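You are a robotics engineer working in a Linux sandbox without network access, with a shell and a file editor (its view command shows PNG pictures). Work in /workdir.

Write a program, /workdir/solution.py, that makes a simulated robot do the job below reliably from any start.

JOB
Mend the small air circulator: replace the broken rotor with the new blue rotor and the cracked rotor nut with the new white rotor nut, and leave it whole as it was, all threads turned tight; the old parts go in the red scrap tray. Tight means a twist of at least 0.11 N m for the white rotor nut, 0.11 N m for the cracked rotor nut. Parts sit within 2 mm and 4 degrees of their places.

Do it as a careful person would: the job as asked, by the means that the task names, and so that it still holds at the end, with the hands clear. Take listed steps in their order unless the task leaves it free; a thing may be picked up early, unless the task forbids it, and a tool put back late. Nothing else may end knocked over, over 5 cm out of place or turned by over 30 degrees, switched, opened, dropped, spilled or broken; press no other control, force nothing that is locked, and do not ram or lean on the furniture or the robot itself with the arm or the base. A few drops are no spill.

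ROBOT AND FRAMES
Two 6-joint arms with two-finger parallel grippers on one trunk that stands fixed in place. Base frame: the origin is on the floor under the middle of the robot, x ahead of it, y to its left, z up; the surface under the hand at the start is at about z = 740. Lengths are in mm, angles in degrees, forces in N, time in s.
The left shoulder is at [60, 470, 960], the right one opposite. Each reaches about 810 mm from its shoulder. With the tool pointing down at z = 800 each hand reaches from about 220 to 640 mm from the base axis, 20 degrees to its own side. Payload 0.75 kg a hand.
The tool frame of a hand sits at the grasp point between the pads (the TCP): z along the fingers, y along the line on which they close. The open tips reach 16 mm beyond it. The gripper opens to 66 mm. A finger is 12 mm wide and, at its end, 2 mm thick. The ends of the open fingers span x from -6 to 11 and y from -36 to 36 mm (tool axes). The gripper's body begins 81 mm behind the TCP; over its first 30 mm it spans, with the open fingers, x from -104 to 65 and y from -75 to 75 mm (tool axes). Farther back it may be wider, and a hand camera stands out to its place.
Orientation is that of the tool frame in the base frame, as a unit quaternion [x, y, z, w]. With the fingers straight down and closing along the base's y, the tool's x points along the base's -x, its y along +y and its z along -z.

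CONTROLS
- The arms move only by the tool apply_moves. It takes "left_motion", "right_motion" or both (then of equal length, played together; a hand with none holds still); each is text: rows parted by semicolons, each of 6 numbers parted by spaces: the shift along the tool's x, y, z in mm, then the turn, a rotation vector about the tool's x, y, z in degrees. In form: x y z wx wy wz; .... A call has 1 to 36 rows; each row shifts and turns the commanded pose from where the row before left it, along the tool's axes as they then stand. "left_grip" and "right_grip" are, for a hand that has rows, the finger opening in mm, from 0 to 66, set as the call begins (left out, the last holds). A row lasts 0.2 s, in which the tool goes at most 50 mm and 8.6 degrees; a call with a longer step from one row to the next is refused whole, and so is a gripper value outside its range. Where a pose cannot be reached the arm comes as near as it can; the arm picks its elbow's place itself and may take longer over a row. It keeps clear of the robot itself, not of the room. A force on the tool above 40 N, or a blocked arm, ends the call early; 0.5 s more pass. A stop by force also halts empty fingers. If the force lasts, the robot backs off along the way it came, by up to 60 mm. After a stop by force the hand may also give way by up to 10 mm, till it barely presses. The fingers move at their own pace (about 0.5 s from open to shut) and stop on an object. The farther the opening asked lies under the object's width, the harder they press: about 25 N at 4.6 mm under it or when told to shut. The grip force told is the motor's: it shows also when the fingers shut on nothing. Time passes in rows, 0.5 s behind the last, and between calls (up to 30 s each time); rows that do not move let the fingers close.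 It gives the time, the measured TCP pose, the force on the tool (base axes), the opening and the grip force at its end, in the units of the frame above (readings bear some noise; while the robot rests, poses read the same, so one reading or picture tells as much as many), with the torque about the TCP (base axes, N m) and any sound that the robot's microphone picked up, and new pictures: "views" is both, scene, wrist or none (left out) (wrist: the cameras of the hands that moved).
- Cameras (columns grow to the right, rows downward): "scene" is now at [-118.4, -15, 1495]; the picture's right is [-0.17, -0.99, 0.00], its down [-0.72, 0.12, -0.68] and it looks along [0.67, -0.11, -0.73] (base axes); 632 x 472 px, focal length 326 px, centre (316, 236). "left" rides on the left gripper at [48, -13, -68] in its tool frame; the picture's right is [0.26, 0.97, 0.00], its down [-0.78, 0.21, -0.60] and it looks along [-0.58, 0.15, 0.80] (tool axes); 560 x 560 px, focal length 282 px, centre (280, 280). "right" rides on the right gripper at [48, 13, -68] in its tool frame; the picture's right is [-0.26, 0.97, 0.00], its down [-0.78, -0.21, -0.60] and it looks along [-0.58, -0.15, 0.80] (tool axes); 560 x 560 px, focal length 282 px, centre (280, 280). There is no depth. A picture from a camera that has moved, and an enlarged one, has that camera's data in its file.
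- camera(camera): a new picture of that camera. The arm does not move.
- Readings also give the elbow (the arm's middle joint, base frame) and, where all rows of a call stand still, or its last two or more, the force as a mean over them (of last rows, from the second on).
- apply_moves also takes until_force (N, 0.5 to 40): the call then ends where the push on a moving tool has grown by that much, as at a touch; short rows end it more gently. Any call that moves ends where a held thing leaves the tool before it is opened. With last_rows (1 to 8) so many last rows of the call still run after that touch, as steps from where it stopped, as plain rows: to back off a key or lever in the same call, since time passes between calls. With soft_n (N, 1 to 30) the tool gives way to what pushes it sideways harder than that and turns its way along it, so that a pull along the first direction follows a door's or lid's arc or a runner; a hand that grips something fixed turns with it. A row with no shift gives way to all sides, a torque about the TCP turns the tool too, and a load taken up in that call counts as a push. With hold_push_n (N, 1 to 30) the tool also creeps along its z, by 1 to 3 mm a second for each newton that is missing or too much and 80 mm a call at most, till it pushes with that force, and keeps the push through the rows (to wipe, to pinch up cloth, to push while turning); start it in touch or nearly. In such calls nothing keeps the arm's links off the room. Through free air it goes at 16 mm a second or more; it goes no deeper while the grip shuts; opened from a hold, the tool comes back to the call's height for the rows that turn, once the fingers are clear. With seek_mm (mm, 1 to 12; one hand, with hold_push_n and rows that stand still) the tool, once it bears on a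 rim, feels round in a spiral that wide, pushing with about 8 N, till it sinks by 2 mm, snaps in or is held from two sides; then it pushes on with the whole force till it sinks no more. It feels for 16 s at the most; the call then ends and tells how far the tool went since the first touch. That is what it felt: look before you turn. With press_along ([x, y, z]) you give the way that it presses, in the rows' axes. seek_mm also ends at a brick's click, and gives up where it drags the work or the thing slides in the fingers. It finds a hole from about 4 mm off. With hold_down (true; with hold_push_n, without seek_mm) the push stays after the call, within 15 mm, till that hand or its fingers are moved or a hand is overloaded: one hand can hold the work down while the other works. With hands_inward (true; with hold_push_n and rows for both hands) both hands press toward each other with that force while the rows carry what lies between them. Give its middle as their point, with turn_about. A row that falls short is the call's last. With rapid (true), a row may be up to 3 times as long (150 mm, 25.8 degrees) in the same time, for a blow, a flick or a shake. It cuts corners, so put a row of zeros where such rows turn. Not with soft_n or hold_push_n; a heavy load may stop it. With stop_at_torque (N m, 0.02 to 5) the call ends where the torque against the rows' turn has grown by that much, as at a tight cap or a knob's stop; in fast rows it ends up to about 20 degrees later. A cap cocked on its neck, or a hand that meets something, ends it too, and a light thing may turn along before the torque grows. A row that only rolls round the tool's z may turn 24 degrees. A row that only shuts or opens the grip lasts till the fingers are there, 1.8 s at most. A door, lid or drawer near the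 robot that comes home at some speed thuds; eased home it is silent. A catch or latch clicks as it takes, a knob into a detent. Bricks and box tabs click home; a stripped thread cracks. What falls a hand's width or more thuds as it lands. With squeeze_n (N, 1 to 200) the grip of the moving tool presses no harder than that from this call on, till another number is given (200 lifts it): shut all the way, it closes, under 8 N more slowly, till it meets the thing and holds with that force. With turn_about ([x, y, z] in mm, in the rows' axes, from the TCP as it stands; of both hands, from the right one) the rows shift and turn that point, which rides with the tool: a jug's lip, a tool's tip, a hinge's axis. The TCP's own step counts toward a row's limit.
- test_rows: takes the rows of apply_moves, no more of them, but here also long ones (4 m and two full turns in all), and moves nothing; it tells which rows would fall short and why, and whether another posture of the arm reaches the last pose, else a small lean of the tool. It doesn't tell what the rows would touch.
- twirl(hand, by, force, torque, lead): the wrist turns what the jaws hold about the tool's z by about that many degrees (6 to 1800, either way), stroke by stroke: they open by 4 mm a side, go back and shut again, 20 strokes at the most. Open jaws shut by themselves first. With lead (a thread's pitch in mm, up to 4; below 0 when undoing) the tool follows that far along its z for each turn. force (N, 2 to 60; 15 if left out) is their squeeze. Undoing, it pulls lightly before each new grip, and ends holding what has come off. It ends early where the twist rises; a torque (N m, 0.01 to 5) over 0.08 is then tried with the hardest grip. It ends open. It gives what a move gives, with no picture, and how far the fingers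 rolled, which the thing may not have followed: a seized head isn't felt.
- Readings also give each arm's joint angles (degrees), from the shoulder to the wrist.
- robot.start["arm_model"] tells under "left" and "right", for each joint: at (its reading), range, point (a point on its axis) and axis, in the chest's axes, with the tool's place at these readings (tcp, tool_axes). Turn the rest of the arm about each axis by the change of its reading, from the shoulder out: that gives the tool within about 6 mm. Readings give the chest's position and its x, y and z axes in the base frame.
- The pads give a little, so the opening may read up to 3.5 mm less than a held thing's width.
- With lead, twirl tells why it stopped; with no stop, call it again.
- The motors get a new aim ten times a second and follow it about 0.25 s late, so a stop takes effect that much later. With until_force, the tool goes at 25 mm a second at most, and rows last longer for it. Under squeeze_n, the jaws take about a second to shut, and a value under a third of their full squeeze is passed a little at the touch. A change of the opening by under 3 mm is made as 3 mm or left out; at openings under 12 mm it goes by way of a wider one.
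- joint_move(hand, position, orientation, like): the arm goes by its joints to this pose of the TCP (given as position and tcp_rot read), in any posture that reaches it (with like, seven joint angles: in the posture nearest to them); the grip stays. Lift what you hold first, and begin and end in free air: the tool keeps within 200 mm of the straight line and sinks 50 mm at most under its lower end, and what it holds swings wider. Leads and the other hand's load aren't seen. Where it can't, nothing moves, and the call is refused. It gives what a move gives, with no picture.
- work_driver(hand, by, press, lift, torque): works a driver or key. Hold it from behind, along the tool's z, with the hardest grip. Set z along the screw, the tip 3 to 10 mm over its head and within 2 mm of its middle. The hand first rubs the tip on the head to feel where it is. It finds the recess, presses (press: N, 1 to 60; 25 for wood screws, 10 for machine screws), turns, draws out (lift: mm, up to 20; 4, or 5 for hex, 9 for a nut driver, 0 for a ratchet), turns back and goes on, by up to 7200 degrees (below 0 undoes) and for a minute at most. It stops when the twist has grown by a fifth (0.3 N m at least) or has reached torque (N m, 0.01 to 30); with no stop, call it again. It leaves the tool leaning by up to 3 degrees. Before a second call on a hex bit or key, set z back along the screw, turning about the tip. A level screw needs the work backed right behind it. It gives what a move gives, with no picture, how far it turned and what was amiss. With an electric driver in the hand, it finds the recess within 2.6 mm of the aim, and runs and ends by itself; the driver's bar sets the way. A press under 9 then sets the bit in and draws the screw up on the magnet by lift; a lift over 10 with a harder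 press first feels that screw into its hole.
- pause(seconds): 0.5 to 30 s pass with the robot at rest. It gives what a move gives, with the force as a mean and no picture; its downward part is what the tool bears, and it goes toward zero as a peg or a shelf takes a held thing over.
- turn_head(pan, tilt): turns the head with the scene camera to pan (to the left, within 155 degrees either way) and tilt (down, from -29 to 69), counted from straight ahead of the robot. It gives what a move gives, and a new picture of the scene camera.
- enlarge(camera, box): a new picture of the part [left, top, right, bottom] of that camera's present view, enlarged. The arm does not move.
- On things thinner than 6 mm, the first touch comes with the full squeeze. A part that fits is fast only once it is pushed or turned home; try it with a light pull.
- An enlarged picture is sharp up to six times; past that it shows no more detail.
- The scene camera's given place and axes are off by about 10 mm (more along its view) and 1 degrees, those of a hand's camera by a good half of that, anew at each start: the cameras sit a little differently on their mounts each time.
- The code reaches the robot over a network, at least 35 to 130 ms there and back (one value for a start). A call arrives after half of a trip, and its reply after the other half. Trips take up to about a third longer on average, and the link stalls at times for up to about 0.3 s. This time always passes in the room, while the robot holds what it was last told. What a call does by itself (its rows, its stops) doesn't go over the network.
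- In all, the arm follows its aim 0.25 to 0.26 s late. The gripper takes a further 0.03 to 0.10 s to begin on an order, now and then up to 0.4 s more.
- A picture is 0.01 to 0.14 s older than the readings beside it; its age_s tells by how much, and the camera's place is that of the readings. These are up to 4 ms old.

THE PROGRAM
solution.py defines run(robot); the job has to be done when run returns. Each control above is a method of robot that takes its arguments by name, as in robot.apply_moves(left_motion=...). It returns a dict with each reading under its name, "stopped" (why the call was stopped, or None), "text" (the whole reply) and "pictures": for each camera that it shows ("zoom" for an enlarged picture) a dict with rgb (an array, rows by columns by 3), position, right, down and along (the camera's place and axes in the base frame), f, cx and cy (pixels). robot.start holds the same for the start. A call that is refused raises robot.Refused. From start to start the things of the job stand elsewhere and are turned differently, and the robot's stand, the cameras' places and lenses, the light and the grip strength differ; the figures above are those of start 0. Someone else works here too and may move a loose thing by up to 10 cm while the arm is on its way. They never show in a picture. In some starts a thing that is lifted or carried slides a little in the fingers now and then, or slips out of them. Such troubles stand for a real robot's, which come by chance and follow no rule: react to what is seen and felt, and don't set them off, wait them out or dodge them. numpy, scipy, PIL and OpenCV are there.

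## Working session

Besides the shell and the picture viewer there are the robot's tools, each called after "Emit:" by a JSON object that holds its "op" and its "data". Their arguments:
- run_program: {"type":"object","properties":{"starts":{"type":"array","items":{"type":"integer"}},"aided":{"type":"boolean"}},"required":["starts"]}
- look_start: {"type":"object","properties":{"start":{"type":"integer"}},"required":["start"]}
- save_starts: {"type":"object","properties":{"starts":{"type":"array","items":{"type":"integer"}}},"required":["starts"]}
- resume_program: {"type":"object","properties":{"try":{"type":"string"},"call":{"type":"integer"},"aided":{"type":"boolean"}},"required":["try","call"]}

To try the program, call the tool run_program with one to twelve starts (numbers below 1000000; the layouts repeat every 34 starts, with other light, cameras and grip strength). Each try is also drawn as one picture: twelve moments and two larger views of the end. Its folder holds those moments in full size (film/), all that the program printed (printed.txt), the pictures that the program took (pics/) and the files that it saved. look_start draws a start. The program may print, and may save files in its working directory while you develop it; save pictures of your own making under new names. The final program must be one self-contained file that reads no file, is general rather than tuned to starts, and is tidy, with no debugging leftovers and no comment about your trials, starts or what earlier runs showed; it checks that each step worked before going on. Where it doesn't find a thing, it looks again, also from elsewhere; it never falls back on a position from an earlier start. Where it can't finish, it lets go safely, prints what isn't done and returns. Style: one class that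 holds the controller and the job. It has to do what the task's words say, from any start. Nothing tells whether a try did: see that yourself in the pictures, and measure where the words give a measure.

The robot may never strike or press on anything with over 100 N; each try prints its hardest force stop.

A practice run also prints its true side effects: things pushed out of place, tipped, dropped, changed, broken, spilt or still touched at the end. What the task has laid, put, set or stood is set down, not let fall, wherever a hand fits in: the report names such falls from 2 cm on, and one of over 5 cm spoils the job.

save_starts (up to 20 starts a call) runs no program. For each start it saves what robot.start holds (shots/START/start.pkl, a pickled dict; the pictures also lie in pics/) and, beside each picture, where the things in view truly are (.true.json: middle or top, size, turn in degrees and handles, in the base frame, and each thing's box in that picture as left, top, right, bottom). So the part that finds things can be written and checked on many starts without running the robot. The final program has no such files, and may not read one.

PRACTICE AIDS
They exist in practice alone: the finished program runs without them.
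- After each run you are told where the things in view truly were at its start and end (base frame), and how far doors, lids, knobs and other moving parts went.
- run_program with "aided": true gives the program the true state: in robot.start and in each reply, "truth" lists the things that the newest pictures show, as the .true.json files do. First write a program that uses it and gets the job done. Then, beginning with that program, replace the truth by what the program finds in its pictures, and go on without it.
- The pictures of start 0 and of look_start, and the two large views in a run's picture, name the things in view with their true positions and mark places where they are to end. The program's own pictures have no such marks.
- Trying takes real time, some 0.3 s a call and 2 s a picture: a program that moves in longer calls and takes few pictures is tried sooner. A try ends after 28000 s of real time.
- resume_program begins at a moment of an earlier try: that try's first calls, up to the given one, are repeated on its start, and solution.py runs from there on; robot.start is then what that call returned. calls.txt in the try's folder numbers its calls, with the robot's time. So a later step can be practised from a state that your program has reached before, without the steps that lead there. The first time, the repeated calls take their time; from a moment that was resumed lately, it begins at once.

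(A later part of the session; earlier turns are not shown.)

```bash
cd /workdir && cat src/vision.py
```

```text
    # ------------------------------------------------------------------ seeing

    def picture(self, camera, box=None):
        """A new white-balanced picture, in which the board's grey is about one."""
        if box is None:
            shot = self.call("camera", camera=camera)["pictures"][camera]
        else:
            shot = self.call("enlarge", camera=camera, box=[int(v) for v in box])["pictures"]["zoom"]
        return self.develop(camera, shot)

    def develop(self, camera, shot):
        image = cv2.GaussianBlur(shot["rgb"].astype(np.float32), (0, 0), 0.7)
        if camera not in self.greys:
            pixels = image[::4, ::4].reshape(-1, 3)
            level = pixels.mean(1)
            pixels = pixels[(level > 60) & (level < 215)]
            tint = np.ptp(pixels, axis=1) / pixels.mean(1)
            self.greys[camera] = np.median(pixels[tint <= np.percentile(tint, 30)], axis=0)
        axes = Rotation.from_matrix(np.transpose([shot["right"], shot["down"], shot["along"]])).as_matrix()
        return SimpleNamespace(image=image / self.greys[camera], focal=shot["f"], camera=camera,
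                               centre=np.array([shot["cx"], shot["cy"]]), size=np.array(image.shape[1::-1]),
                               pose=frame(shot["position"] - self.origin, axes),
                               hidden=np.zeros(image.shape[:2], np.uint8))

    def hide(self, view, points):
        """Leave out of the view all that lies behind the hull of these points, given in the camera's frame."""
        points = np.c_[points[:, :2], np.maximum(points[:, 2], 5)]
        cv2.fillConvexPoly(view.hidden, cv2.convexHull(self.project(view, points).astype(np.int32)), 1)

    def look(self, arm, place=None):
        """A picture from the hand's camera, with its calibrated pose; round a given place, enlarged twice."""
        box = None
        if place is not None:
            ray = carry(inv(self.tool(arm) @ self.lens(arm, arm.fit)), place)
            middle = np.clip(ray[:2] / max(ray[2], 1) * 282 + 280, 140, 420).round()
            box = np.r_[middle - 140, middle + 140]
        return self.place_view(arm, self.picture(arm.name, box))

    def overview(self):
        """A picture of the whole work place from the head's camera, with its calibrated pose."""
        view = self.picture("scene", [96, 71, 536, 401])
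        view.pose = view.pose @ self.head_error
        self.take_grey(view)
        return view

    def place_view(self, arm, view):
        lens = self.lens(arm, arm.fit)
        view.pose, view.q, view.hidden = self.tool(arm) @ lens, arm.q, 0 * view.hidden
        for side in (1, -1):
            self.hide(view, carry(inv(lens), (FINGER_HULL + [0, arm.gap / 2, 0]) * [1, side, 1]))
        return view

    @staticmethod
    def project(view, points):
        """Pixels for points given in the camera's frame."""
        return points[..., :2] / np.maximum(points[..., 2:], 1) * view.focal + view.centre

    @staticmethod
    def sample(image, pixels):
        pixels = np.clip(pixels - 0.5, -9, 9999).astype(np.float32)
        colours = cv2.remap(image, pixels, None, cv2.INTER_LINEAR, borderMode=cv2.BORDER_REPLICATE)
        return np.dstack([colours, np.log((colours[..., 0] + 0.08) / (colours[..., 1] + 0.08))])

    def shown(self, view, pixels):
        """Which pixels lie in the picture and clear of the fingers."""
        inside = ((pixels > 3) & (pixels < view.size - 3)).all(-1)
        index = np.clip(pixels, 0, view.size - 1).astype(int)
        return inside & (view.hidden[index[..., 1], index[..., 0]] == 0)

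    def take_grey(self, view):
        """Renew the white balance from the bare board, wherever the view shows enough of it."""
        x, y = np.meshgrid(np.arange(-165, 130, 8.0), np.arange(-290, 260, 8.0))
        pixels = self.project(view, carry(inv(view.pose), np.dstack([x, y, 0 * x])))
        colours = self.sample(view.image, pixels)[self.shown(view, pixels) & (np.hypot(x, y) > 130), :3]
        tints = np.log(colours + 0.02) - np.log(colours + 0.02).mean(1, keepdims=True)
        colours = colours[(np.abs(tints).max(1) < 0.2) & (colours.mean(1) > 0.5) & (colours.mean(1) < 1.5)]
        if len(colours) > 150:
            grey = np.median(colours, axis=0)
            self.greys[view.camera] = self.greys[view.camera] * grey
            view.image = view.image / grey

    def level_view(self, view, centre, span, cell):
        """The view laid on a level grid around the centre: its colours, which of them are shown, and their places."""
        steps = np.arange(-int(span / cell), int(span / cell) + 1) * cell
        x, y = np.meshgrid(steps, steps)
        places = np.dstack([x, y, 0 * x]) + centre
        pixels = self.project(view, carry(inv(view.pose), places))
        return self.sample(view.image, pixels), self.shown(view, pixels), places

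    def blob_map(self, view, colour, centre, radius, span, cell):
        """How well a level disc of this colour and size stands out, on a grid around the centre."""
        margin = int(3 * radius / cell)
        colours, shown, places = self.level_view(view, centre, span + margin * cell, cell)
        score = shown * (cv2.GaussianBlur(colours @ colour, (0, 0), 0.55 * radius / cell)
                         - cv2.GaussianBlur(colours @ colour, (0, 0), 1.4 * radius / cell))
        return score[margin:-margin, margin:-margin], places[margin:-margin, margin:-margin]

    def tint_map(self, view, thing, centre, span):
        """How well a patch of the thing's tint stands out, however it may lie, on a grid around the centre."""
        colours, shown, places = self.level_view(view, centre + 0.7 * thing.height * UP, span, 2)
        red, green, blue = np.log(colours[..., :3] + 0.08).transpose(2, 0, 1)
        misses = np.dstack([red - green, blue - green, 0.6 * green]) - thing.tint
        likeness = np.exp(-(misses ** 2).sum(-1) / 0.03)
        return (cv2.GaussianBlur(likeness * shown, (0, 0), thing.patch / 4)
                - cv2.GaussianBlur(likeness, (0, 0), thing.patch)), places

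    def scan(self, view, thing, pose, span, turns):
        """Try a thing's outline at shifts and turns round a pose. Gives the best score and its pose."""
        steps = np.arange(-(span // thing.pitch), span // thing.pitch + 1) * thing.pitch
        shifts = np.array([[x, y, 0] for x in steps for y in steps])
        best = (-1, pose)
        for turn in turns:
            turned = pose @ upright(0, turn)
            outline = placed(turned, thing.outline(carry(inv(turned), view.pose[:3, 3])))
            outline = outline[::len(outline) // 100 + 1]
            inner, outer = (self.project(view, carry(inv(view.pose), shifts[:, None] + outline[:, :3] + side))
                            for side in (-thing.pitch * outline[:, 6:9], thing.pitch * outline[:, 6:9]))
            drops = contrast(self.sample(view.image, inner), self.sample(view.image, outer), outline[:, 9:])
            scores = (np.clip(drops / 0.25, -0.3, 1) * self.shown(view, inner) * self.shown(view, outer)).mean(1)
            scores -= abs(turn) * 2e-4
            if scores.max() > best[0]:
                best = (scores.max(), shifted(turned, shifts[scores.argmax()]))
        return best

    def find_edges(self, view, relative, outline, reach):
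        """Search across each point of the outline for the place where its colour ends."""
        points = carry(relative, outline[:, :3])
        pixels = self.project(view, points)
        tangents, outs = (self.project(view, points + 0.01 * outline[:, k:k + 3] @ relative[:3, :3].T) - pixels
                          for k in (3, 6))
        normals = np.c_[-tangents[:, 1], tangents[:, 0]] / (norm(tangents, axis=1)[:, None] + 1e-12)
        normals *= np.sign((outs * normals).sum(1))[:, None]
        offsets = np.arange(-reach - 3, reach + 3.01, 0.5)
        colours = self.sample(view.image, pixels[:, None] + normals[:, None] * offsets[:, None])
        drops = contrast(colours[:, 3:-9], colours[:, 9:-3], outline[:, None, 9:])
        falls = contrast(colours[:, :-2], colours[:, 2:], outline[:, None, 9:])
        best = (drops * (1 - 0.3 * (offsets[6:-6] / reach) ** 2)).argmax(1)
        window = best[:, None] + np.arange(2, 11)
        weights = np.maximum(np.take_along_axis(falls, window - 1, 1), 0) ** 2 + 1e-12
        found = pixels + normals * ((weights * offsets[window]).sum(1) / weights.sum(1))[:, None]
        visible = self.shown(view, pixels) & (points[:, 2] > 15)
        return found, normals, visible, visible & (drops.max(1) > 0.07) & self.shown(view, found)

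    def match(self, view, relative, shape, spread, reach, start=None, grain=1):
        """Fit a shape's pose in the camera's frame to the edges in the view.

        The spread (deviations or a covariance, in the shape's frame) tells how sure the given pose is;
        reach and grain, in pixels, how far off its edges may lie at first and in the end.
        """
        prior = inv(spread if np.ndim(spread) == 2 else np.diag(np.square(spread)))
        step = np.zeros(6) if start is None else start
        reaches = [max(grain + 1, reach * 0.65 ** k) for k in range(int(np.log(max(reach / 2, 1)) / 0.43) + 3)]
        for reach in reaches:
            outline = shape(inv(relative @ nudge(step))[:3, 3])
            found, normals, visible, good = self.find_edges(view, relative @ nudge(step), outline, reach)

            def misses(x):
                pixels = self.project(view, carry(relative @ nudge(x), outline[good, :3]))
                return ((pixels - found[good]) * normals[good]).sum(1)

            scale = max(grain / 2, reach / 5)
            for _ in range(4):
                miss, jacobian = slopes(misses, step)
                weights = 1 / (scale ** 2 + miss ** 2) / 3
                information = jacobian.T @ (jacobian * weights[:, None])
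                step = step - np.linalg.solve(information + prior, jacobian.T @ (weights * miss) + prior @ step)
        pose = relative @ nudge(step)
        miss, jacobian = slopes(lambda x: misses(step_of(nudge(step) @ nudge(x))), np.zeros(6))
        weights = 1 / (scale ** 2 + miss ** 2) / 3
        hits = int((np.abs(miss) < grain).sum())
        return SimpleNamespace(pose=pose, hits=hits, share=hits / max(visible.sum(), 1), odds=step @ prior @ step,
                               information=jacobian.T @ (jacobian * weights[:, None]),
                               gradient=jacobian.T @ (weights * miss))

    # ------------------------------------------------------------------ calibrating

    def seen_from(self, arm, q, fit):
        """The work frame in the camera's frame; without joint angles, the tool's frame in it."""
        lens = self.lens(arm, fit)
        return inv(lens if q is None else self.tool(arm, q, fit) @ lens)

    def expected(self, arm, q):
        """What seen_from gives with the present calibration, and the covariance of that."""
        relative = self.seen_from(arm, q, arm.fit)
        jacobian = slopes(lambda fit: step_of(inv(relative) @ self.seen_from(arm, q, fit)), arm.fit)[1]
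        return relative, jacobian @ arm.doubt @ jacobian.T + self.view_noise(relative, q)

    @staticmethod
    def view_noise(relative, q):
        """The scatter that no calibration explains, as a covariance in the seen frame."""
        if q is None:
            return np.diag(np.square([0.4, 0.4, 0.4, 0.4, 0.4, 0.4]))
        ahead = relative.copy()
        ahead[2, 3] -= 80
        jacobian = slopes(lambda x: step_of(inv(ahead) @ nudge(x) @ ahead), np.zeros(6))[1]
        return jacobian @ np.diag(VIEW_NOISE ** 2) @ jacobian.T

    def learn(self, arm, q, result):
        """Add a matched view to the arm's calibration, and fit the calibration to all views."""
        damping = inv(np.eye(6) + result.information @ self.view_noise(result.pose, q))
        arm.views.append((q, inv(result.pose), damping @ result.information, damping @ result.gradient))
        for _ in range(2):
            information, gradient = np.diag(FIT_SPREAD ** -2), arm.fit / FIT_SPREAD ** 2
            for q, back, weight, pull in arm.views:
                miss, jacobian = slopes(lambda fit: step_of(back @ self.seen_from(arm, q, fit)), arm.fit)
                information = information + jacobian.T @ weight @ jacobian
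                gradient = gradient + jacobian.T @ (weight @ miss + pull)
            arm.doubt = inv(information)
            arm.fit = arm.fit - arm.doubt @ gradient

    def sight_fingers(self, arm, view):
        """Find the camera's place on the hand from the outline of the open fingers. Tells whether it did."""
        outline = np.vstack([
            edge(*(ends + [0, arm.gap / 2, 0]) * [1, side, 1], np.multiply(out, [1, side, 1]), DARK, count)
            for ends, out, count in zip(FINGER_EDGES, ([1, 1, 0], [0, -1, 1], [-1, -1, 0]), (20, 6, 30))
            for side in (1, -1)])
        shade = SimpleNamespace(**vars(view))
        shade.image, shade.hidden = np.clip(view.image, 0.35, 0.8), 0 * view.hidden
        relative, spread = self.expected(arm, None)
        result = max((self.match(shade, relative, lambda eye: outline, spread, reach) for reach in (60, 35, 15)),
                     key=lambda result: result.hits - 2 * result.odds)
        if result.share > 0.75:
            self.learn(arm, None, result)
            self.place_view(arm, view)
        return result.share > 0.75

    def sight_scene(self, arm, view, share):
        """Match the closed fan and the board in a view from the hand, and learn from it if this share of them fits."""
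        relative, spread = self.expected(arm, view.q)
        view.pose = inv(relative)
        marks = self.scene_outline(view.pose[:3, 3])[::5, :3]
        marks = marks[self.shown(view, self.project(view, carry(relative, marks)))]
        if len(marks) < 6:
            return False
        jacobian = slopes(lambda x: self.project(view, carry(relative @ nudge(x), marks)).ravel(), np.zeros(6))[1]
        blur = np.sqrt(np.percentile(((jacobian @ spread) * jacobian).sum(1), 80))
        start = self.first_guess(view, relative, spread) if blur > 3 and len(arm.views) < 3 else None
        result = self.match(view, relative, self.scene_outline, 2 * spread, np.clip(3 * blur, 5, 12), start)
        if result.hits < 40 or result.share < share or result.odds > 25:
            return False
        self.learn(arm, view.q, result)
        return True

    @staticmethod
    def scene_outline(eye):
        """The edges of the board, the empty pin holders and the closed fan."""
        (x0, y0), (x1, y1) = BOARD
        rim = ring(104.2 * UP, 82, WHITE, 120)
        return np.vstack([
            edge([x1, y0, 0], [x1, y1, 0], [1, 0, 0], DARK, 75), edge([x0, y0, 0], [x1, y0, 0], [0, -1, 0], DARK, 33),
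            edge([x0, y1, 0], [x1, y1, 0], [0, 1, 0], DARK, 33), rim[np.abs(rim[:, 0]) > 14],
            far_side(ring(134.2 * UP, 20.9, TEAL, 48), eye),
            *[ring(holder + 12 * UP, 3.3, DARK, 24) for holder in HOLDERS],
            *[rectangle(holder + 12 * UP, (11.06, 11.06), ORANGE + WHITE, 10) for holder in HOLDERS],
            *[far_side(ring(lug + 115.9 * UP, 8.5, ORANGE, 32), eye) for lug in LUGS]])

    def first_guess(self, view, relative, spread):
        """A first step toward the fan's pose in the view, from the coloured hub and pins."""
        marks, pixels = [], []
        for colour, centre, radius in self.coloured_marks():
            score, places = self.blob_map(view, colour, centre, radius, 55, 1.5)
            best = np.unravel_index(score.argmax(), score.shape)
            if score[best] > 0.12:
                marks.append(centre)
                pixels.append(self.project(view, carry(relative, places[best])))
        step = np.zeros(6)
        for scale in (40, 20, 10, 5, 3, 3) if marks else ():
            miss, jacobian = slopes(
                lambda x: (self.project(view, carry(relative @ nudge(x), marks)) - pixels).ravel(), step)
            weights = np.repeat(1 / (1 + (norm(miss.reshape(-1, 2), axis=1) / scale) ** 2), 2) / 9
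            step = step - np.linalg.solve(jacobian.T @ (jacobian * weights[:, None]) + inv(spread),
                                          jacobian.T @ (weights * miss) + inv(spread) @ step)
        return step

    @staticmethod
    def coloured_marks():
        return [(TEAL, 133 * UP, 21)] + [(ORANGE, lug + 114 * UP, 9) for lug in LUGS]

    def find_fan(self):
        """Find the fan with the head's camera and put the work frame there."""
        self.call("turn_head", pan=-8, tilt=50)
        view = self.picture("scene", [96, 71, 536, 401])
        middle = np.array([480, -130, BOARD_HEIGHT]) - self.origin
        maps = [self.blob_map(view, colour, centre + middle, radius, 280, 3)
                for colour, centre, radius in self.coloured_marks()]
        score = np.prod([np.clip(score, 0, 0.4) for score, _ in maps], axis=0)
        best = np.unravel_index(score.argmax(), score.shape)
        if score[best] < 0.08 ** 3:
            raise Setback("the fan isn't seen")
        shift = maps[0][1][best] * [1, 1, 0]
        self.origin, view.pose = self.origin + shift, shifted(view.pose, -shift)
        result = self.match(view, inv(view.pose), self.scene_outline, [6, 6, 12, 1.2, 1.2, 1.2], 10)
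        if result.share < 0.4:
            raise Setback("the fan's board isn't seen")
        self.head_error = inv(result.pose @ view.pose)

    def calibrate(self, arm, outlooks):
        """Look at the scene from these outlooks; a doubtful view waits till the clear ones have been learnt."""
        doubtful, fingers = [], False
        for place, turn, lean, distance in outlooks:
            self.travel(arm, self.outlook(arm, place, turn, lean, distance), grip=66)
            view = self.look(arm, place if distance < 80 else None)
            if distance >= 80:
                self.take_grey(view)
                fingers = fingers or self.sight_fingers(arm, view)
            if not self.sight_scene(arm, view, 0.72):
                doubtful.append(view)
        if not fingers or sum(not self.sight_scene(arm, view, 0.5) for view in doubtful) > 0.4 * len(outlooks):
            arm.fit, arm.doubt, arm.views = np.zeros(18), np.diag(FIT_SPREAD ** 2), []
            raise Setback("the %s hand's camera doesn't see the fan as expected" % arm.name)

    def outlook(self, arm, place, turn, lean, distance):
        """A pose that points at the place from a distance, drawn back and leaning as far as the reach needs."""
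        azimuth = self.azimuth(arm, place)
        for extra in range(60):
            pose = aim(place - 3 * extra * along(azimuth), azimuth + turn, lean + extra / 2) @ frame(-distance * UP)
            if self.joints_for(arm, pose) is not None:
                break
        return pose
```

```bash
cd /workdir && cat src/parts.py; cat mk.sh sum.sh f.sh; cat dev/y2.py; cat dev/t_lag.py
```

```text
    # ------------------------------------------------------------------ the things

    @staticmethod
    def make_thing(name, outline, pitch, state="fixed", seat=None, level=0, turns=(0,), grain=1.0, **sizes):
        """A thing that can be found by its outline, searched in steps of its pitch and at these turns.

        A loose thing also has a radius, a height, and a tint (log of red and of blue over green, and of brightness)
        on a patch of some radius. A part has the width and height of its grip, a seat in the fan,
        the height over that seat at which it enters it, and how far in it must be to have found its way.
        """
        return SimpleNamespace(name=name, outline=outline, pitch=pitch, state=state, seat=seat, level=level,
                               turns=turns, grain=grain, pose=frame(level * UP), proud=0, refuted=[],
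                               seen=state != "missing", shaken=False, **sizes)

    def make_parts(self):
        make = self.make_thing
        nut = dict(pitch=2.5, seat=100 * UP, grain=3, radius=14, height=18, width=24.2, grip=5, entry=10, bite=1.8,
                   pinch=0, patch=12)
        rotor = dict(pitch=4, seat=72 * UP, turns=range(-36, 36, 6), radius=63, height=28, width=30.8, grip=18,
                     entry=38, bite=4, pinch=1.5, patch=40)
        self.fan = make("fan", self.fan_outline, 2, radius=101)
        self.rim = make("fan's rim", self.round_outline, 2, radius=101)
        self.lugs = make("lugs", self.lug_outline, 1.5)
        self.tray = make("scrap tray", tray_outline, 8, "missing", turns=range(-90, 90, 6), grain=2.5, radius=85,
                         height=8, patch=90, tint=(0.65, -0.09, -0.07))
        self.pins = [make("guard pin", partial(silhouette, PIN, RED), 1.5, "fitted", lug + 93 * UP, grain=1.5,
                          radius=9, height=25, width=14.3, grip=16.5, entry=11, bite=7, pinch=0.5, latched=True,
                          patch=8, tint=(0.44, -0.63, 0.1))
                     for lug in LUGS]
        self.guard = make("guard", self.guard_outline, 3, "fitted", 94 * UP, turns=range(-90, 90, 3),
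                          radius=101, height=42, width=40.7, grip=33, entry=7, bite=4.2, pinch=1.5,
                          patch=24, tint=(-0.36, 0, 0))
        self.old_nut = make("cracked rotor nut", lambda eye: self.nut_outline(self.old_nut, RED, eye), state="fitted",
                            tint=(0.35, -0.32, -0.17), **nut)
        self.new_nut = make("white rotor nut", lambda eye: self.nut_outline(self.new_nut, WHITE, eye), state="missing",
                            tint=(0.02, -0.05, 0.41), **nut)
        self.old_rotor = make("broken rotor", partial(rotor_outline, YELLOW), state="fitted", tint=(0.12, -0.46, 0.2), **rotor)
        self.new_rotor = make("blue rotor", partial(rotor_outline, BLUE), state="missing", tint=(-0.37, 0.27, 0.15), **rotor)
        self.parts = [*self.pins, self.guard, self.old_nut, self.old_rotor, self.new_nut, self.new_rotor]
        self.follow_fan()

    def fan_outline(self, eye):
        if self.guard.state != "fitted":
            return np.vstack([rim_outline(100, 2.9, 102), ring(100 * UP, 74.9, DARK, 60)])
        rows = rim_outline(104.2, 3.35)
        for pin, lug in zip(self.pins, LUGS):
            if pin.state == "fitted":
                head = far_side(ring(lug + 115.9 * UP, 8.5, ORANGE, 40), eye)
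                rows = np.vstack([rows[norm((rows[:, :3] - lug)[:, :2], axis=1) > 13], head])
        return rows

    def round_outline(self, eye):
        """What the fan shows at any turn."""
        if self.guard.state != "fitted":
            return np.vstack([ring(100 * UP, 82, WHITE, 120), ring(100 * UP, 74.9, DARK, 60)])
        return np.vstack([ring(104.2 * UP, 82, WHITE, 120), far_side(ring(134.2 * UP, 20.9, TEAL, 48), eye)])

    def lug_outline(self, eye):
        rows = self.fan_outline(eye)
        return rows[norm(rows[:, :2], axis=1) > 83]

    def guard_outline(self, eye):
        """The hub, and for the turn the pins: they hang straight in the held guard, but may lean in one that lies."""
        held = self.guard.state == "held"
        rows = [far_side(ring(40.2 * UP, 20.9, TEAL, 60 if held else 180), eye)]
        rim = rim_outline(10.2, 3.35)
        for pin, lug in zip(self.pins, LUGS):
            if pin.state == "fitted":
                foot = lug - 0.8 * held * UP
                rows.append(placed(frame(foot), silhouette(PIN[3:], RED, eye - foot))[::1 if held else 2])
                rim = rim[norm((rim[:, :3] - lug)[:, :2], axis=1) > 13]
        return np.vstack(rows + [rim] * held)

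    @staticmethod
    def nut_outline(nut, colour, eye):
        """In the hand's shade a nut's own colour doesn't stand out."""
        return silhouette(NUT, ANY if nut.state == "held" else colour, eye)

    def seat_of(self, part):
        return carry(self.fan.pose, part.seat)

    def host_of(self, part):
        """What to look at for a part's seat: off the shaft, the fan's turn matters too."""
        return self.fan if part in self.pins else self.rim

    def follow_fan(self):
        for part in self.parts:
            if part.state == "fitted":
                part.pose, part.level = self.fan.pose @ frame(part.seat + part.proud * UP), part.seat[2] + part.proud

    def locate(self, view, thing, span):
        """Measure a standing thing within span of where it is believed to be. Tells whether it is there."""
        body = self.fan if thing is self.rim else thing
        pose = upright(np.r_[body.pose[:2, 3], body.level], turn_of(body.pose))
        pose = self.scan(view, thing, pose, span, thing.turns)[1]
        relative = inv(view.pose) @ pose
        distance = norm(carry(relative, thing.outline(inv(relative)[:3, 3])[:, :3]), axis=1).mean()
        doubt = 8 if thing.shaken else 1 if view.camera == "right" else 3
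        turn = 4 if len(thing.turns) > 1 else 1.5 if thing is self.fan else 0.01
        result = self.match(view, relative, thing.outline, [4, 4, 0.8 * doubt, 0.3 * doubt, 0.3 * doubt, turn],
                            max(4, 1.5 * thing.pitch * view.focal / distance), grain=thing.grain)
        found = result.hits >= 15 and result.share > 0.55 and result.odds < 25
        if found:
            body.pose = view.pose @ result.pose
        if body is self.fan:
            self.follow_fan()
        return found

    def sight(self, arm, thing, span=10):
        """Take a picture from the hand and locate the thing in it."""
        view = self.look(arm, thing.pose[:3, 3] + 10 * UP if thing.radius < 20 else None)
        if arm.held:
            relative = inv(self.lens(arm, arm.fit)) @ arm.held.in_hand
            self.hide(view, carry(relative, arm.held.outline(inv(relative)[:3, 3])[:, :3]))
        return self.locate(view, thing, span)

    def confirm(self, arm, thing, span=14):
        if not self.sight(arm, thing, span):
            raise Setback("the %s isn't seen where it should be" % thing.name)

    def survey(self):
        """Measure the fan from above its middle: its place by the rim, then its turn by the lugs."""
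        arm, fan = self.right, self.fan
        self.park(self.left)
        for _ in range(4):
            heading = turn_of(fan.pose)
            pose = aim(fan.pose[:3, 3] + 8 * along(heading), heading)
            self.travel(arm, self.raised(arm, pose, 175 if self.guard.state == "fitted" else 158), grip=66)
            view = self.look(arm)
            if self.locate(view, self.rim, 60):
                score, fan.pose = self.scan(view, self.lugs, fan.pose, 0, np.arange(-60, 110) - heading)
                if score > (0.35 if abs(turn_of(fan.pose) - heading) < 4 else 0.7) and self.locate(view, fan, 2):
                    return
        raise Setback("the fan isn't seen where it should be")

    def measure_hold(self, arm):
        """Measure how the held part sits in the fingers. Tells whether it was seen."""
        part = arm.held
        view = self.look(arm, carry(self.tool(arm), self.pinch(part)) if part.radius < 20 else None)
        pinch = inv(part.in_hand) @ frame(self.pinch(part))
        jacobian = slopes(lambda x: step_of(pinch @ nudge(x) @ inv(pinch)), np.zeros(6))[1]
        spread = jacobian @ np.diag(np.square([2, 0.5, 2, 0.7, 3, 3 if part.radius > 20 else 1])) @ jacobian.T
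        relative = inv(self.lens(arm, arm.fit)) @ part.in_hand
        starts = [(2, 0), (5, 0), (10, 0)] + [(4, turn) for turn in (-3, 3) if part is self.guard]
        result = max((self.match(view, relative, part.outline, spread * reach / 2, reach * view.focal / 110,
                                 np.eye(6)[5] * turn, part.grain) for reach, turn in starts),
                     key=lambda result: result.hits - result.odds)
        seen = result.hits >= 15 and result.share > 0.6
        if seen:
            part.in_hand = self.lens(arm, arm.fit) @ result.pose
        return seen

    def lose(self, arm):
        """The held part is gone from the fingers: expect it straight below."""
        part, arm.held = arm.held, None
        pose = self.tool(arm) @ part.in_hand
        part.state = "fitted" if norm(self.seat_of(part)[:2] - pose[:2, 3]) < 8 else "missing"
        part.pose, part.shaken = upright(pose[:3, 3] * [1, 1, 0], turn_of(pose)), True
        part.proud = THREAD_LENGTH * (part in (self.old_nut, self.new_nut))
        self.follow_fan()
        raise Setback("the %s slipped out of the fingers" % part.name)

    def search(self, thing):
        """Look for a missing thing with the head and from a hand where it last was; then from the hands all over."""
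        places = [thing.pose[:3, 3] * [1, 1, 0]] if thing.seen else []
        if len(thing.refuted) > 1:
            places += [np.array([20.0, y, 0]) for y in (-380, -130, 100, 330)]
        views = []
        for place in places:
            for arm in sorted(self.arms, key=lambda arm: norm(place - self.mount(arm)[:3, 3])):
                if arm.views and not arm.held:
                    self.park(self.other(arm))
                    self.travel(arm, self.outlook(arm, place, 0, 0, 220), grip=66)
                    views.append(self.look(arm))
                    break
        for arm in self.arms:
            self.park(arm)
        score, place, view = max((self.likeliest(view, thing) for view in views + [self.overview()]),
                                 key=lambda find: find[0])
        if score < 0.15:
            thing.refuted.append(self.fan.pose[:2, 3])
            raise Setback("the %s isn't seen" % thing.name)
        thing.state, thing.level, thing.seen = "loose", self.floor(place), True
        guess = upright(np.r_[place, thing.level], turn_of(thing.pose))
        score, pose = self.scan(view, thing, guess, thing.patch, thing.turns)
        thing.pose = pose if score > 0.3 else guess

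    def likeliest(self, view, thing):
        """The best score for the thing's tint in the view, with its place and the view."""
        for x, y, radius, top in self.bulk(thing):
            hull = np.vstack([ring([x, y, 0], 0.8 * radius, ANY), ring([x, y, top], radius + 2, ANY)])
            self.hide(view, carry(inv(view.pose), hull[:, :3]))
        score, places = self.tint_map(view, thing, -30 * along(90), 560)
        places = places[..., :2]
        on_board = ((BOARD[0] + 12 < places) & (places < BOARD[1] - 12)).all(-1)
        near = thing.seen & (norm(places - thing.pose[:2, 3], axis=-1) < 130)
        score *= (np.abs(places[..., 0]) < 220) * (0.2 + 0.4 * near + 0.4 * (on_board | (thing is self.guard)))
        for place in thing.refuted[1:]:
            score *= norm(places - place, axis=-1) > 15
        best = np.unravel_index(score.argmax(), score.shape)
        return score[best] / (1 if thing.seen else 0.6), places[best], view

    def floor(self, place):
        """The height of the tray's floor at this place, or the board's, or that of the table beside it."""
        if self.tray.seen and self.beside_tray(place) < 0:
            return TRAY_FLOOR
        return 0 if (BOARD[0] < place[:2]).all() and (place[:2] < BOARD[1]).all() else GUARD_REST[2]

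    def beside_tray(self, place):
        """How far a place lies outside the tray's rim."""
        return (np.abs(carry(inv(self.tray.pose), np.r_[place[:2], 0])[:2]) - TRAY).max()

    # ------------------------------------------------------------------ planning

    @staticmethod
    def pinch(part):
        """The point between the pads that lies on the held part's axis."""
        return np.array([part.pinch, 0, 11.0])

    def grip_pose(self, part, place, heading, lean, roll=0):
        """The tool's pose for holding the part upright with its foot at the place."""
        height = part.grip + 8 * np.sin(np.radians(lean)) + 5 * np.cos(np.radians(lean))
        return aim(place + height * UP, heading, lean) @ upright(0, -roll) @ frame(-self.pinch(part))

    @staticmethod
    def carry_pose(part, target, heading):
        """The tool's pose that stands the held part at the target; without a heading, turned like it, too."""
        tool = inv(part.in_hand)
        if heading is None:
            return target @ tool
        return upright(target[:3, 3], heading + 90 - bearing(tool[:3, 1])) @ tool

    def bulk(self, but):
        """Upright cylinders round all that stands about, but for one part."""
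        rows = [np.c_[carry(self.fan.pose, FAN_BULK[:, :3] * [1, 1, 0])[:, :2], FAN_BULK[:, 2:]],
                [[x, y, 16, 12] for x, y, _ in HOLDERS]]
        rows += [[[*part.pose[:2, 3], part.radius, part.level + part.height]] for part in self.parts
                 if part is not but and (part.state == "loose" or part.state == "fitted" == self.guard.state)]
        return np.vstack(rows)

    def clearance(self, arm, part, pose):
        """How far the open hand keeps from the tray's rim and from all else at this pose."""
        fingers = mirrored(FINGER_CORNERS + [0, part.width / 2 + 7, 0])
        points = carry(pose, np.vstack([fingers, mirrored(BODY_CORNERS), carry(arm.lens, CAMERA_CORNERS)]))
        bulk = self.bulk(part)
        beside = norm(points[:, None, :2] - bulk[:, :2], axis=2) - bulk[:, 2]
        return min(points[len(fingers):, 2].min() - 27, np.maximum(beside - 2, points[:, 2:] - bulk[:, 3]).min())

    def heading_for(self, arm, part, place, lean):
        """The most fitting heading at which the arm can hold the part at this place and above it, or None."""
        best = self.azimuth(arm, place)
        if part is self.guard:
            turn = turn_of(self.fan.pose) if place[2] > 50 else turn_of(part.pose) * (part.state == "loose")
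            headings = [turn + GUARD_HEADING]
        elif part in self.pins and place[2] > 50:
            headings = np.linspace(turn_of(self.fan.pose), best, 5)
        else:
            headings = best + np.array(sorted(range(-120, 121, 15), key=abs))
        poses = [self.grip_pose(part, place, heading, lean) for heading in headings]
        rooms = [10 if place[2] > 50 else min(self.clearance(arm, part, pose), 10) for pose in poses]
        for k in sorted(range(len(poses)), key=lambda k: 0.4 * k - rooms[k]):
            if rooms[k] > 3 and all(self.joints_for(arm, shifted(poses[k], lift * UP), 10) is not None
                                    for lift in (part.entry + 26, 0)):
                return headings[k]
        return None

    def plan(self, arm, part, places, leans=range(0, 51, 5)):
        """The least lean at which the arm can hold the part at all these places, with a heading for each."""
        for lean in leans:
            headings = [self.heading_for(arm, part, place, lean) for place in places]
            if None not in headings:
                return SimpleNamespace(lean=lean, headings=headings)
        return None

    def least_lean(self, part, heading):
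        """How far the right hand must lean to reach a part on the fan at this heading."""
        for lean in range(45):
            if self.joints_for(self.right, self.grip_pose(part, part.pose[:3, 3] + 8 * UP, heading, lean), 4) is not None:
                break
        return lean

    def free_spot(self, part, arms):
        """A free spot on the board that these arms reach, with the fingers as upright as may be."""
        bulk = self.bulk(part)
        spots = [np.array([x, y, 0.0]) for x in range(-160, -50, 10) for y in range(-100, 300, 10)]
        spots.sort(key=lambda spot: max(norm(spot - self.mount(arm)[:3, 3]) for arm in arms))
        for margin, leans in ((20, (0, 10)), (20, (20,)), (10, (0, 10, 20, 30, 40))):
            for spot in spots:
                room = min((norm(bulk[:, :2] - spot[:2], axis=1) - bulk[:, 2]).min(), self.beside_tray(spot))
                if room > part.radius + margin and all(
                        self.plan(arm, part, [spot], [part.lean] if arm.held is part else leans) for arm in arms):
                    return spot
        raise Setback("there is no room to set the %s down" % part.name)
#!/bin/bash
# mk.sh experiment : build a development solution.py
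cd /workdir; cat src/head.py src/motion.py src/vision.py src/parts.py $(ls src/job.py 2>/dev/null) dev/tail.py dev/res.py dev/$1.py > solution.py; python3 -m py_compile solution.py
#!/bin/bash
# sum.sh batch : one line per trouble
for d in /workdir/runs/$1_*; do echo "=== ${d##*/} $(grep '^##' $d/out.txt | tail -1) $(grep '^== dump' $d/out.txt | tail -1 | cut -d' ' -f3-)"; awk '/^##/{k=$2} /^While|STOP|GAVE|Error|LOSE|NOLOC|NOHOLD|thud|crack[^e]/{print "  ["k"]",$0}' $d/out.txt | sed 's/  */ /g; s/\[ /[/g' | cut -c1-${2:-150} | head -${3:-14}; done
#!/bin/bash
# f.sh run from to [width]
echo "=== $1"; sed 's/lag \[[^]]*\]//; s/  */ /g; s/\[ /[/g; s/\(\.[0-9]\)[0-9]\{5,\}/\1/g' /workdir/runs/$1/out.txt | awk "/^## $2 /{p=1} /^## $3 /{p=0} p" | cut -c1-${4:-170}
def main(s):
    go(s,resume(s),LAST)
LAST=99;VERBOSE=False
exec(open('/workdir/dev/off.py').read())
np.set_printoptions(precision=2,suppress=True,linewidth=200)
run,a,b=sys.argv[1],int(sys.argv[2]),int(sys.argv[3])
s,L=mk(run);arm=s.right;cmd=None
for k in range(1,b):
    n,kw,r,_=L[k]
    if 'right_position' not in r: continue
    q0=arm.q;s.now=r;s.read_arm(arm)
    if n=='joint_move' and kw['hand']=='right':
        P=frame(np.array(kw['position'])-arm.shoulder,Rotation.from_quat(kw['orientation']).as_matrix());cmd=s.inverse(arm,P,arm.q)
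    elif n=='apply_moves' and 'right_motion' in kw and cmd is not None:
        rows=kw['right_motion'].split(';')
        for row in rows: P=P@nudge(np.array(row.split(),float))
        c0=cmd;cmd=s.inverse(arm,P,cmd)
        if k>=a: print(k,len(rows),'dc',cmd-c0,'dq',arm.q-q0,'lag',cmd-arm.q,'z%.1f'%(r['right_position'][2]-749))
```

```bash
cd /workdir && ./f.sh 074_start33 2 3 190 | head -150
```

```text
=== 074_start33
## 2 putting the cracked rotor nut in the tray
 128 loc fan's rim h89 s0.89 o0 [-0.4 0.1 0.1] y-0.3 t0.1 T [0, 0, 0] y1 t0
 128 loc fan h131 s0.98 o0 [-0.5 0.1 0.1] y0.6 t0.1 T [0, 0, 0] y1 t0
 128 approach right cracked rotor nut hd 47 lean 5 roll -14
 131 loc fan's rim h72 s0.88 o0 [-0.2 -0.1 -0.1] y0.6 t0.1 T [0, 0, 0] y1 t0
 132 loc cracked rotor nut h58 s0.87 o2 [-1.2 -0.6 101.2] y0.6 t0.0 T [0, 0, 100] y1 t0
 tw 137 31 p0.0 [1. 0.6 13.3] Mz -0.08 j6 -0.45 
 143 loc fan's rim h75 s0.88 o1 [-0.5 -0.2 -0.1] y14.6 t0.2 T [0, 0, 0] y1 t0
 146 loc fan's rim h87 s0.89 o0 [-0.4 0. 0.1] y1.0 t0.1 T [0, 0, 0] y1 t0
 146 loc fan h131 s0.98 o0 [-0.5 0. 0.1] y0.8 t0.1 T [0, 0, 0] y1 t0
 146 approach right cracked rotor nut hd 47 lean 5 roll -135
 149 loc fan's rim h78 s0.92 o0 [-0.4 -0.2 -0.1] y0.8 t0.1 T [0, 0, 0] y1 t0
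 150 loc cracked rotor nut h50 s0.75 o2 [-0.5 0.7 101. ] y0.8 t0.0 T [0, 0, 100] y32 t0
 tw 158 273 p0.0 [0.6 -0.7 9.1] Mz -0.07 j6 -0.45 
 162 loc fan's rim h55 s0.82 o1 [-0.4 -0.1 -0. ] y0.8 t0.2 T [-1, 0, 0] y1 t0
 tw 169 270 p0.8 [0.5 -1. 5.3] Mz -0.08 j6 -0.25 
 173 loc fan's rim h54 s0.78 o0 [-0.8 -1.2 0.1] y0.8 t0.2 T [-1, -1, 0] y0 t0
 tw 180 270 p1.5 [-2.4 -3. 4. ] Mz -0.04 j6 -0.35 
 184 loc fan's rim h25 s0.61 o0 [0.5 -3.9 0.3] y0.8 t0.1 T [0, -4, 0] y-2 t0
 tw 189 270 p2.2 [0.4 0.1 11.3] Mz -0.07 j6 -0.15 
 193 loc fan's rim h69 s0.92 o0 [-0.1 -4. -0. ] y0.8 t0.2 T [0, -4, 0] y-2 t0
 tw 199 270 p3.0 [1.2 0. 13. ] Mz -0.09 j6 -0.25 
 203 loc fan's rim h53 s0.79 o1 [0.2 -3.9 -0. ] y0.8 t0.2 T [0, -4, 0] y-2 t0
 tw 210 270 p3.8 [-0.8 -0.1 6.6] Mz -0.08 j6 -0.35 
 214 loc fan's rim h55 s0.77 o1 [0.2 -4.3 0.1] y0.8 t0.2 T [0, -4, 0] y-2 t0
 tw 220 270 p4.5 [-0.3 -0.2 9.1] Mz -0.07 j6 -0.65 
 224 loc fan's rim h63 s0.88 o1 [0.1 -4.4 -0. ] y0.8 t0.2 T [0, -4, 0] y-2 t0
 SETBACK 231 []
While putting the cracked rotor nut in the tray: the fingers didn't close on the cracked rotor nut.
 237 loc fan's rim h170 s0.94 o1 [0.2 -5.5 -0. ] y0.8 t0.9 T 
 240 loc fan's rim h86 s0.88 o0 [0.1 -4.4 0. ] y0.8 t0.1 T [0, -4, 0] y-2 t0
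 240 loc fan h134 s0.99 o0 [-0. -4.4 0.1] y-2.2 t0.1 T [0, -4, 0] y-2 t0
 243 loc fan's rim h79 s0.88 o1 [-0.2 -4.8 0.2] y-2.2 t0.2 T [0, -4, 0] y-2 t0
 243 loc fan h125 s0.99 o0 [-0.3 -4.9 0.2] y-2.1 t0.1 T [0, -4, 0] y-2 t0
 243 approach right cracked rotor nut hd 47 lean 4 roll -135
 246 loc fan's rim h85 s0.89 o0 [0.3 -4.6 0.2] y-2.1 t0.1 T [0, -4, 0] y-2 t0
 247 loc cracked rotor nut h53 s0.79 o2 [0.4 -3.7 106.3] y-2.1 t0.0 T [0, -4, 106] y114 t0
 tw 255 273 p5.2 [-0.3 0.1 5.9] Mz -0.06 j6 -0.35 
 259 loc fan's rim h63 s0.88 o1 [0.2 -4.4 0.1] y-2.1 t0.2 T [0, -4, 0] y-2 t0
 tw 264 270 p6.0 [-0.1 -0.4 10. ] Mz -0.02 j6 -0.25 
 268 loc fan's rim h66 s0.89 o0 [0.1 -4.3 -0. ] y-2.1 t0.1 T [0, -4, 0] y-2 t0
 tw 272 270 p6.1 [0. -0.3 11.1] Mz -0.03 j6 -0.45 
 278 loc fan's rim h44 s0.70 o2 [1.1 -3.4 0.4] y-2.1 t0.4 T [0, -5, 0] y-2 t0
 tw 285 270 p6.1 [-3.5 -1.4 8. ] Mz -0.06 j6 -0.35 
 291 loc fan's rim h52 s0.88 o1 [-0.5 -4.9 -0.2] y-2.1 t0.2 T [0, -5, 0] y-2 t0
 SETBACK 296 []
While putting the cracked rotor nut in the tray: the fingers didn't close on the cracked rotor nut.
 302 loc fan's rim h169 s0.94 o1 [-0.2 -5.9 0. ] y-2.1 t0.9 T 
 305 loc fan's rim h87 s0.89 o0 [-0.1 -4.5 0.1] y-2.1 t0.1 T [0, -5, 0] y-2 t0
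 305 loc fan h132 s0.99 o0 [-0.2 -4.5 0.1] y-2.2 t0.0 T [0, -5, 0] y-2 t0
 308 loc fan's rim h83 s0.87 o0 [-0. -4.9 0.1] y-2.2 t0.1 T [0, -5, 0] y-2 t0
 308 loc fan h127 s0.97 o0 [-0.1 -4.9 0.2] y-2.2 t0.1 T [0, -5, 0] y-2 t0
 308 approach right cracked rotor nut hd 47 lean 4 roll -135
 311 loc fan's rim h82 s0.92 o0 [-0.2 -4.7 0.2] y-2.2 t0.2 T [0, -5, 0] y-2 t0
 312 NOLOC cracked rotor nut h7 s0.10 o0 [0.9 -2.6 106.1] y-2.2 t0.0 T [32, -49, 49] y229 t30
 SETBACK 312 []
While putting the cracked rotor nut in the tray: the cracked rotor nut isn't where it was seen.
 315 loc fan's rim h169 s0.94 o1 [-0.1 -5.9 -0. ] y-2.1 t0.9 T 
 318 loc fan's rim h84 s0.89 o1 [-0.1 -4.7 0.1] y-2.2 t0.2 T [0, -5, 0] y-2 t0
 318 loc fan h129 s0.99 o0 [-0.2 -4.8 0.1] y-2.1 t0.1 T [0, -5, 0] y-2 t0
 321 loc fan's rim h84 s0.89 o0 [0.1 -4.7 0. ] y-2.1 t0.1 T [0, -5, 0] y-2 t0
 321 loc fan h128 s0.99 o0 [0. -4.7 0.1] y-2.2 t0.0 T [0, -5, 0] y-2 t0
 321 approach right cracked rotor nut hd 47 lean 4 roll -135
 324 loc fan's rim h84 s0.90 o0 [-0.2 -4.9 0.2] y-2.2 t0.1 T [0, -5, 0] y-2 t0
 325 NOLOC cracked rotor nut h8 s0.12 o0 [-0.5 -4.6 105.9] y-2.2 t0.0 T [32, -49, 49] y229 t30
 SETBACK 325 [('cracked rotor nut', 'missing', '[-0.2 -4.7 106.3] y-2.2 t0.1', '[32, -49, 49] y229 t30')]
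While putting the cracked rotor nut in the tray: the cracked rotor nut isn't where it was seen.
 328 loc fan's rim h169 s0.94 o1 [-0.1 -5.9 0. ] y-2.2 t0.9 T 
 331 loc fan's rim h84 s0.88 o0 [0. -4.6 0.1] y-2.2 t0.1 T [0, -5, 0] y-2 t0
 331 loc fan h128 s0.98 o0 [-0.1 -4.6 0.2] y-2.1 t0.0 T [0, -5, 0] y-2 t0
 SETBACK 337 [('cracked rotor nut', 'missing', '[-0.2 -4.7 106.3] y-2.2 t0.1', '[32, -49, 49] y229 t30')]
While putting the cracked rotor nut in the tray: the cracked rotor nut isn't seen.
 338 loc fan's rim h169 s0.94 o1 [-0.1 -5.9 -0. ] y-2.1 t0.9 T 
 341 loc fan's rim h86 s0.90 o0 [-0. -4.7 -0.2] y-2.1 t0.1 T [0, -5, 0] y-2 t0
 341 loc fan h131 s0.98 o0 [-0.1 -4.7 -0.1] y-2.2 t0.1 T [0, -5, 0] y-2 t0
 SETBACK 361 [('cracked rotor nut', 'missing', '[-0.2 -4.7 106.3] y-2.2 t0.1', '[32, -49, 49] y229 t30')]
While putting the cracked rotor nut in the tray: the cracked rotor nut isn't seen.
GAVE UP
real time 648 cpu 13
```

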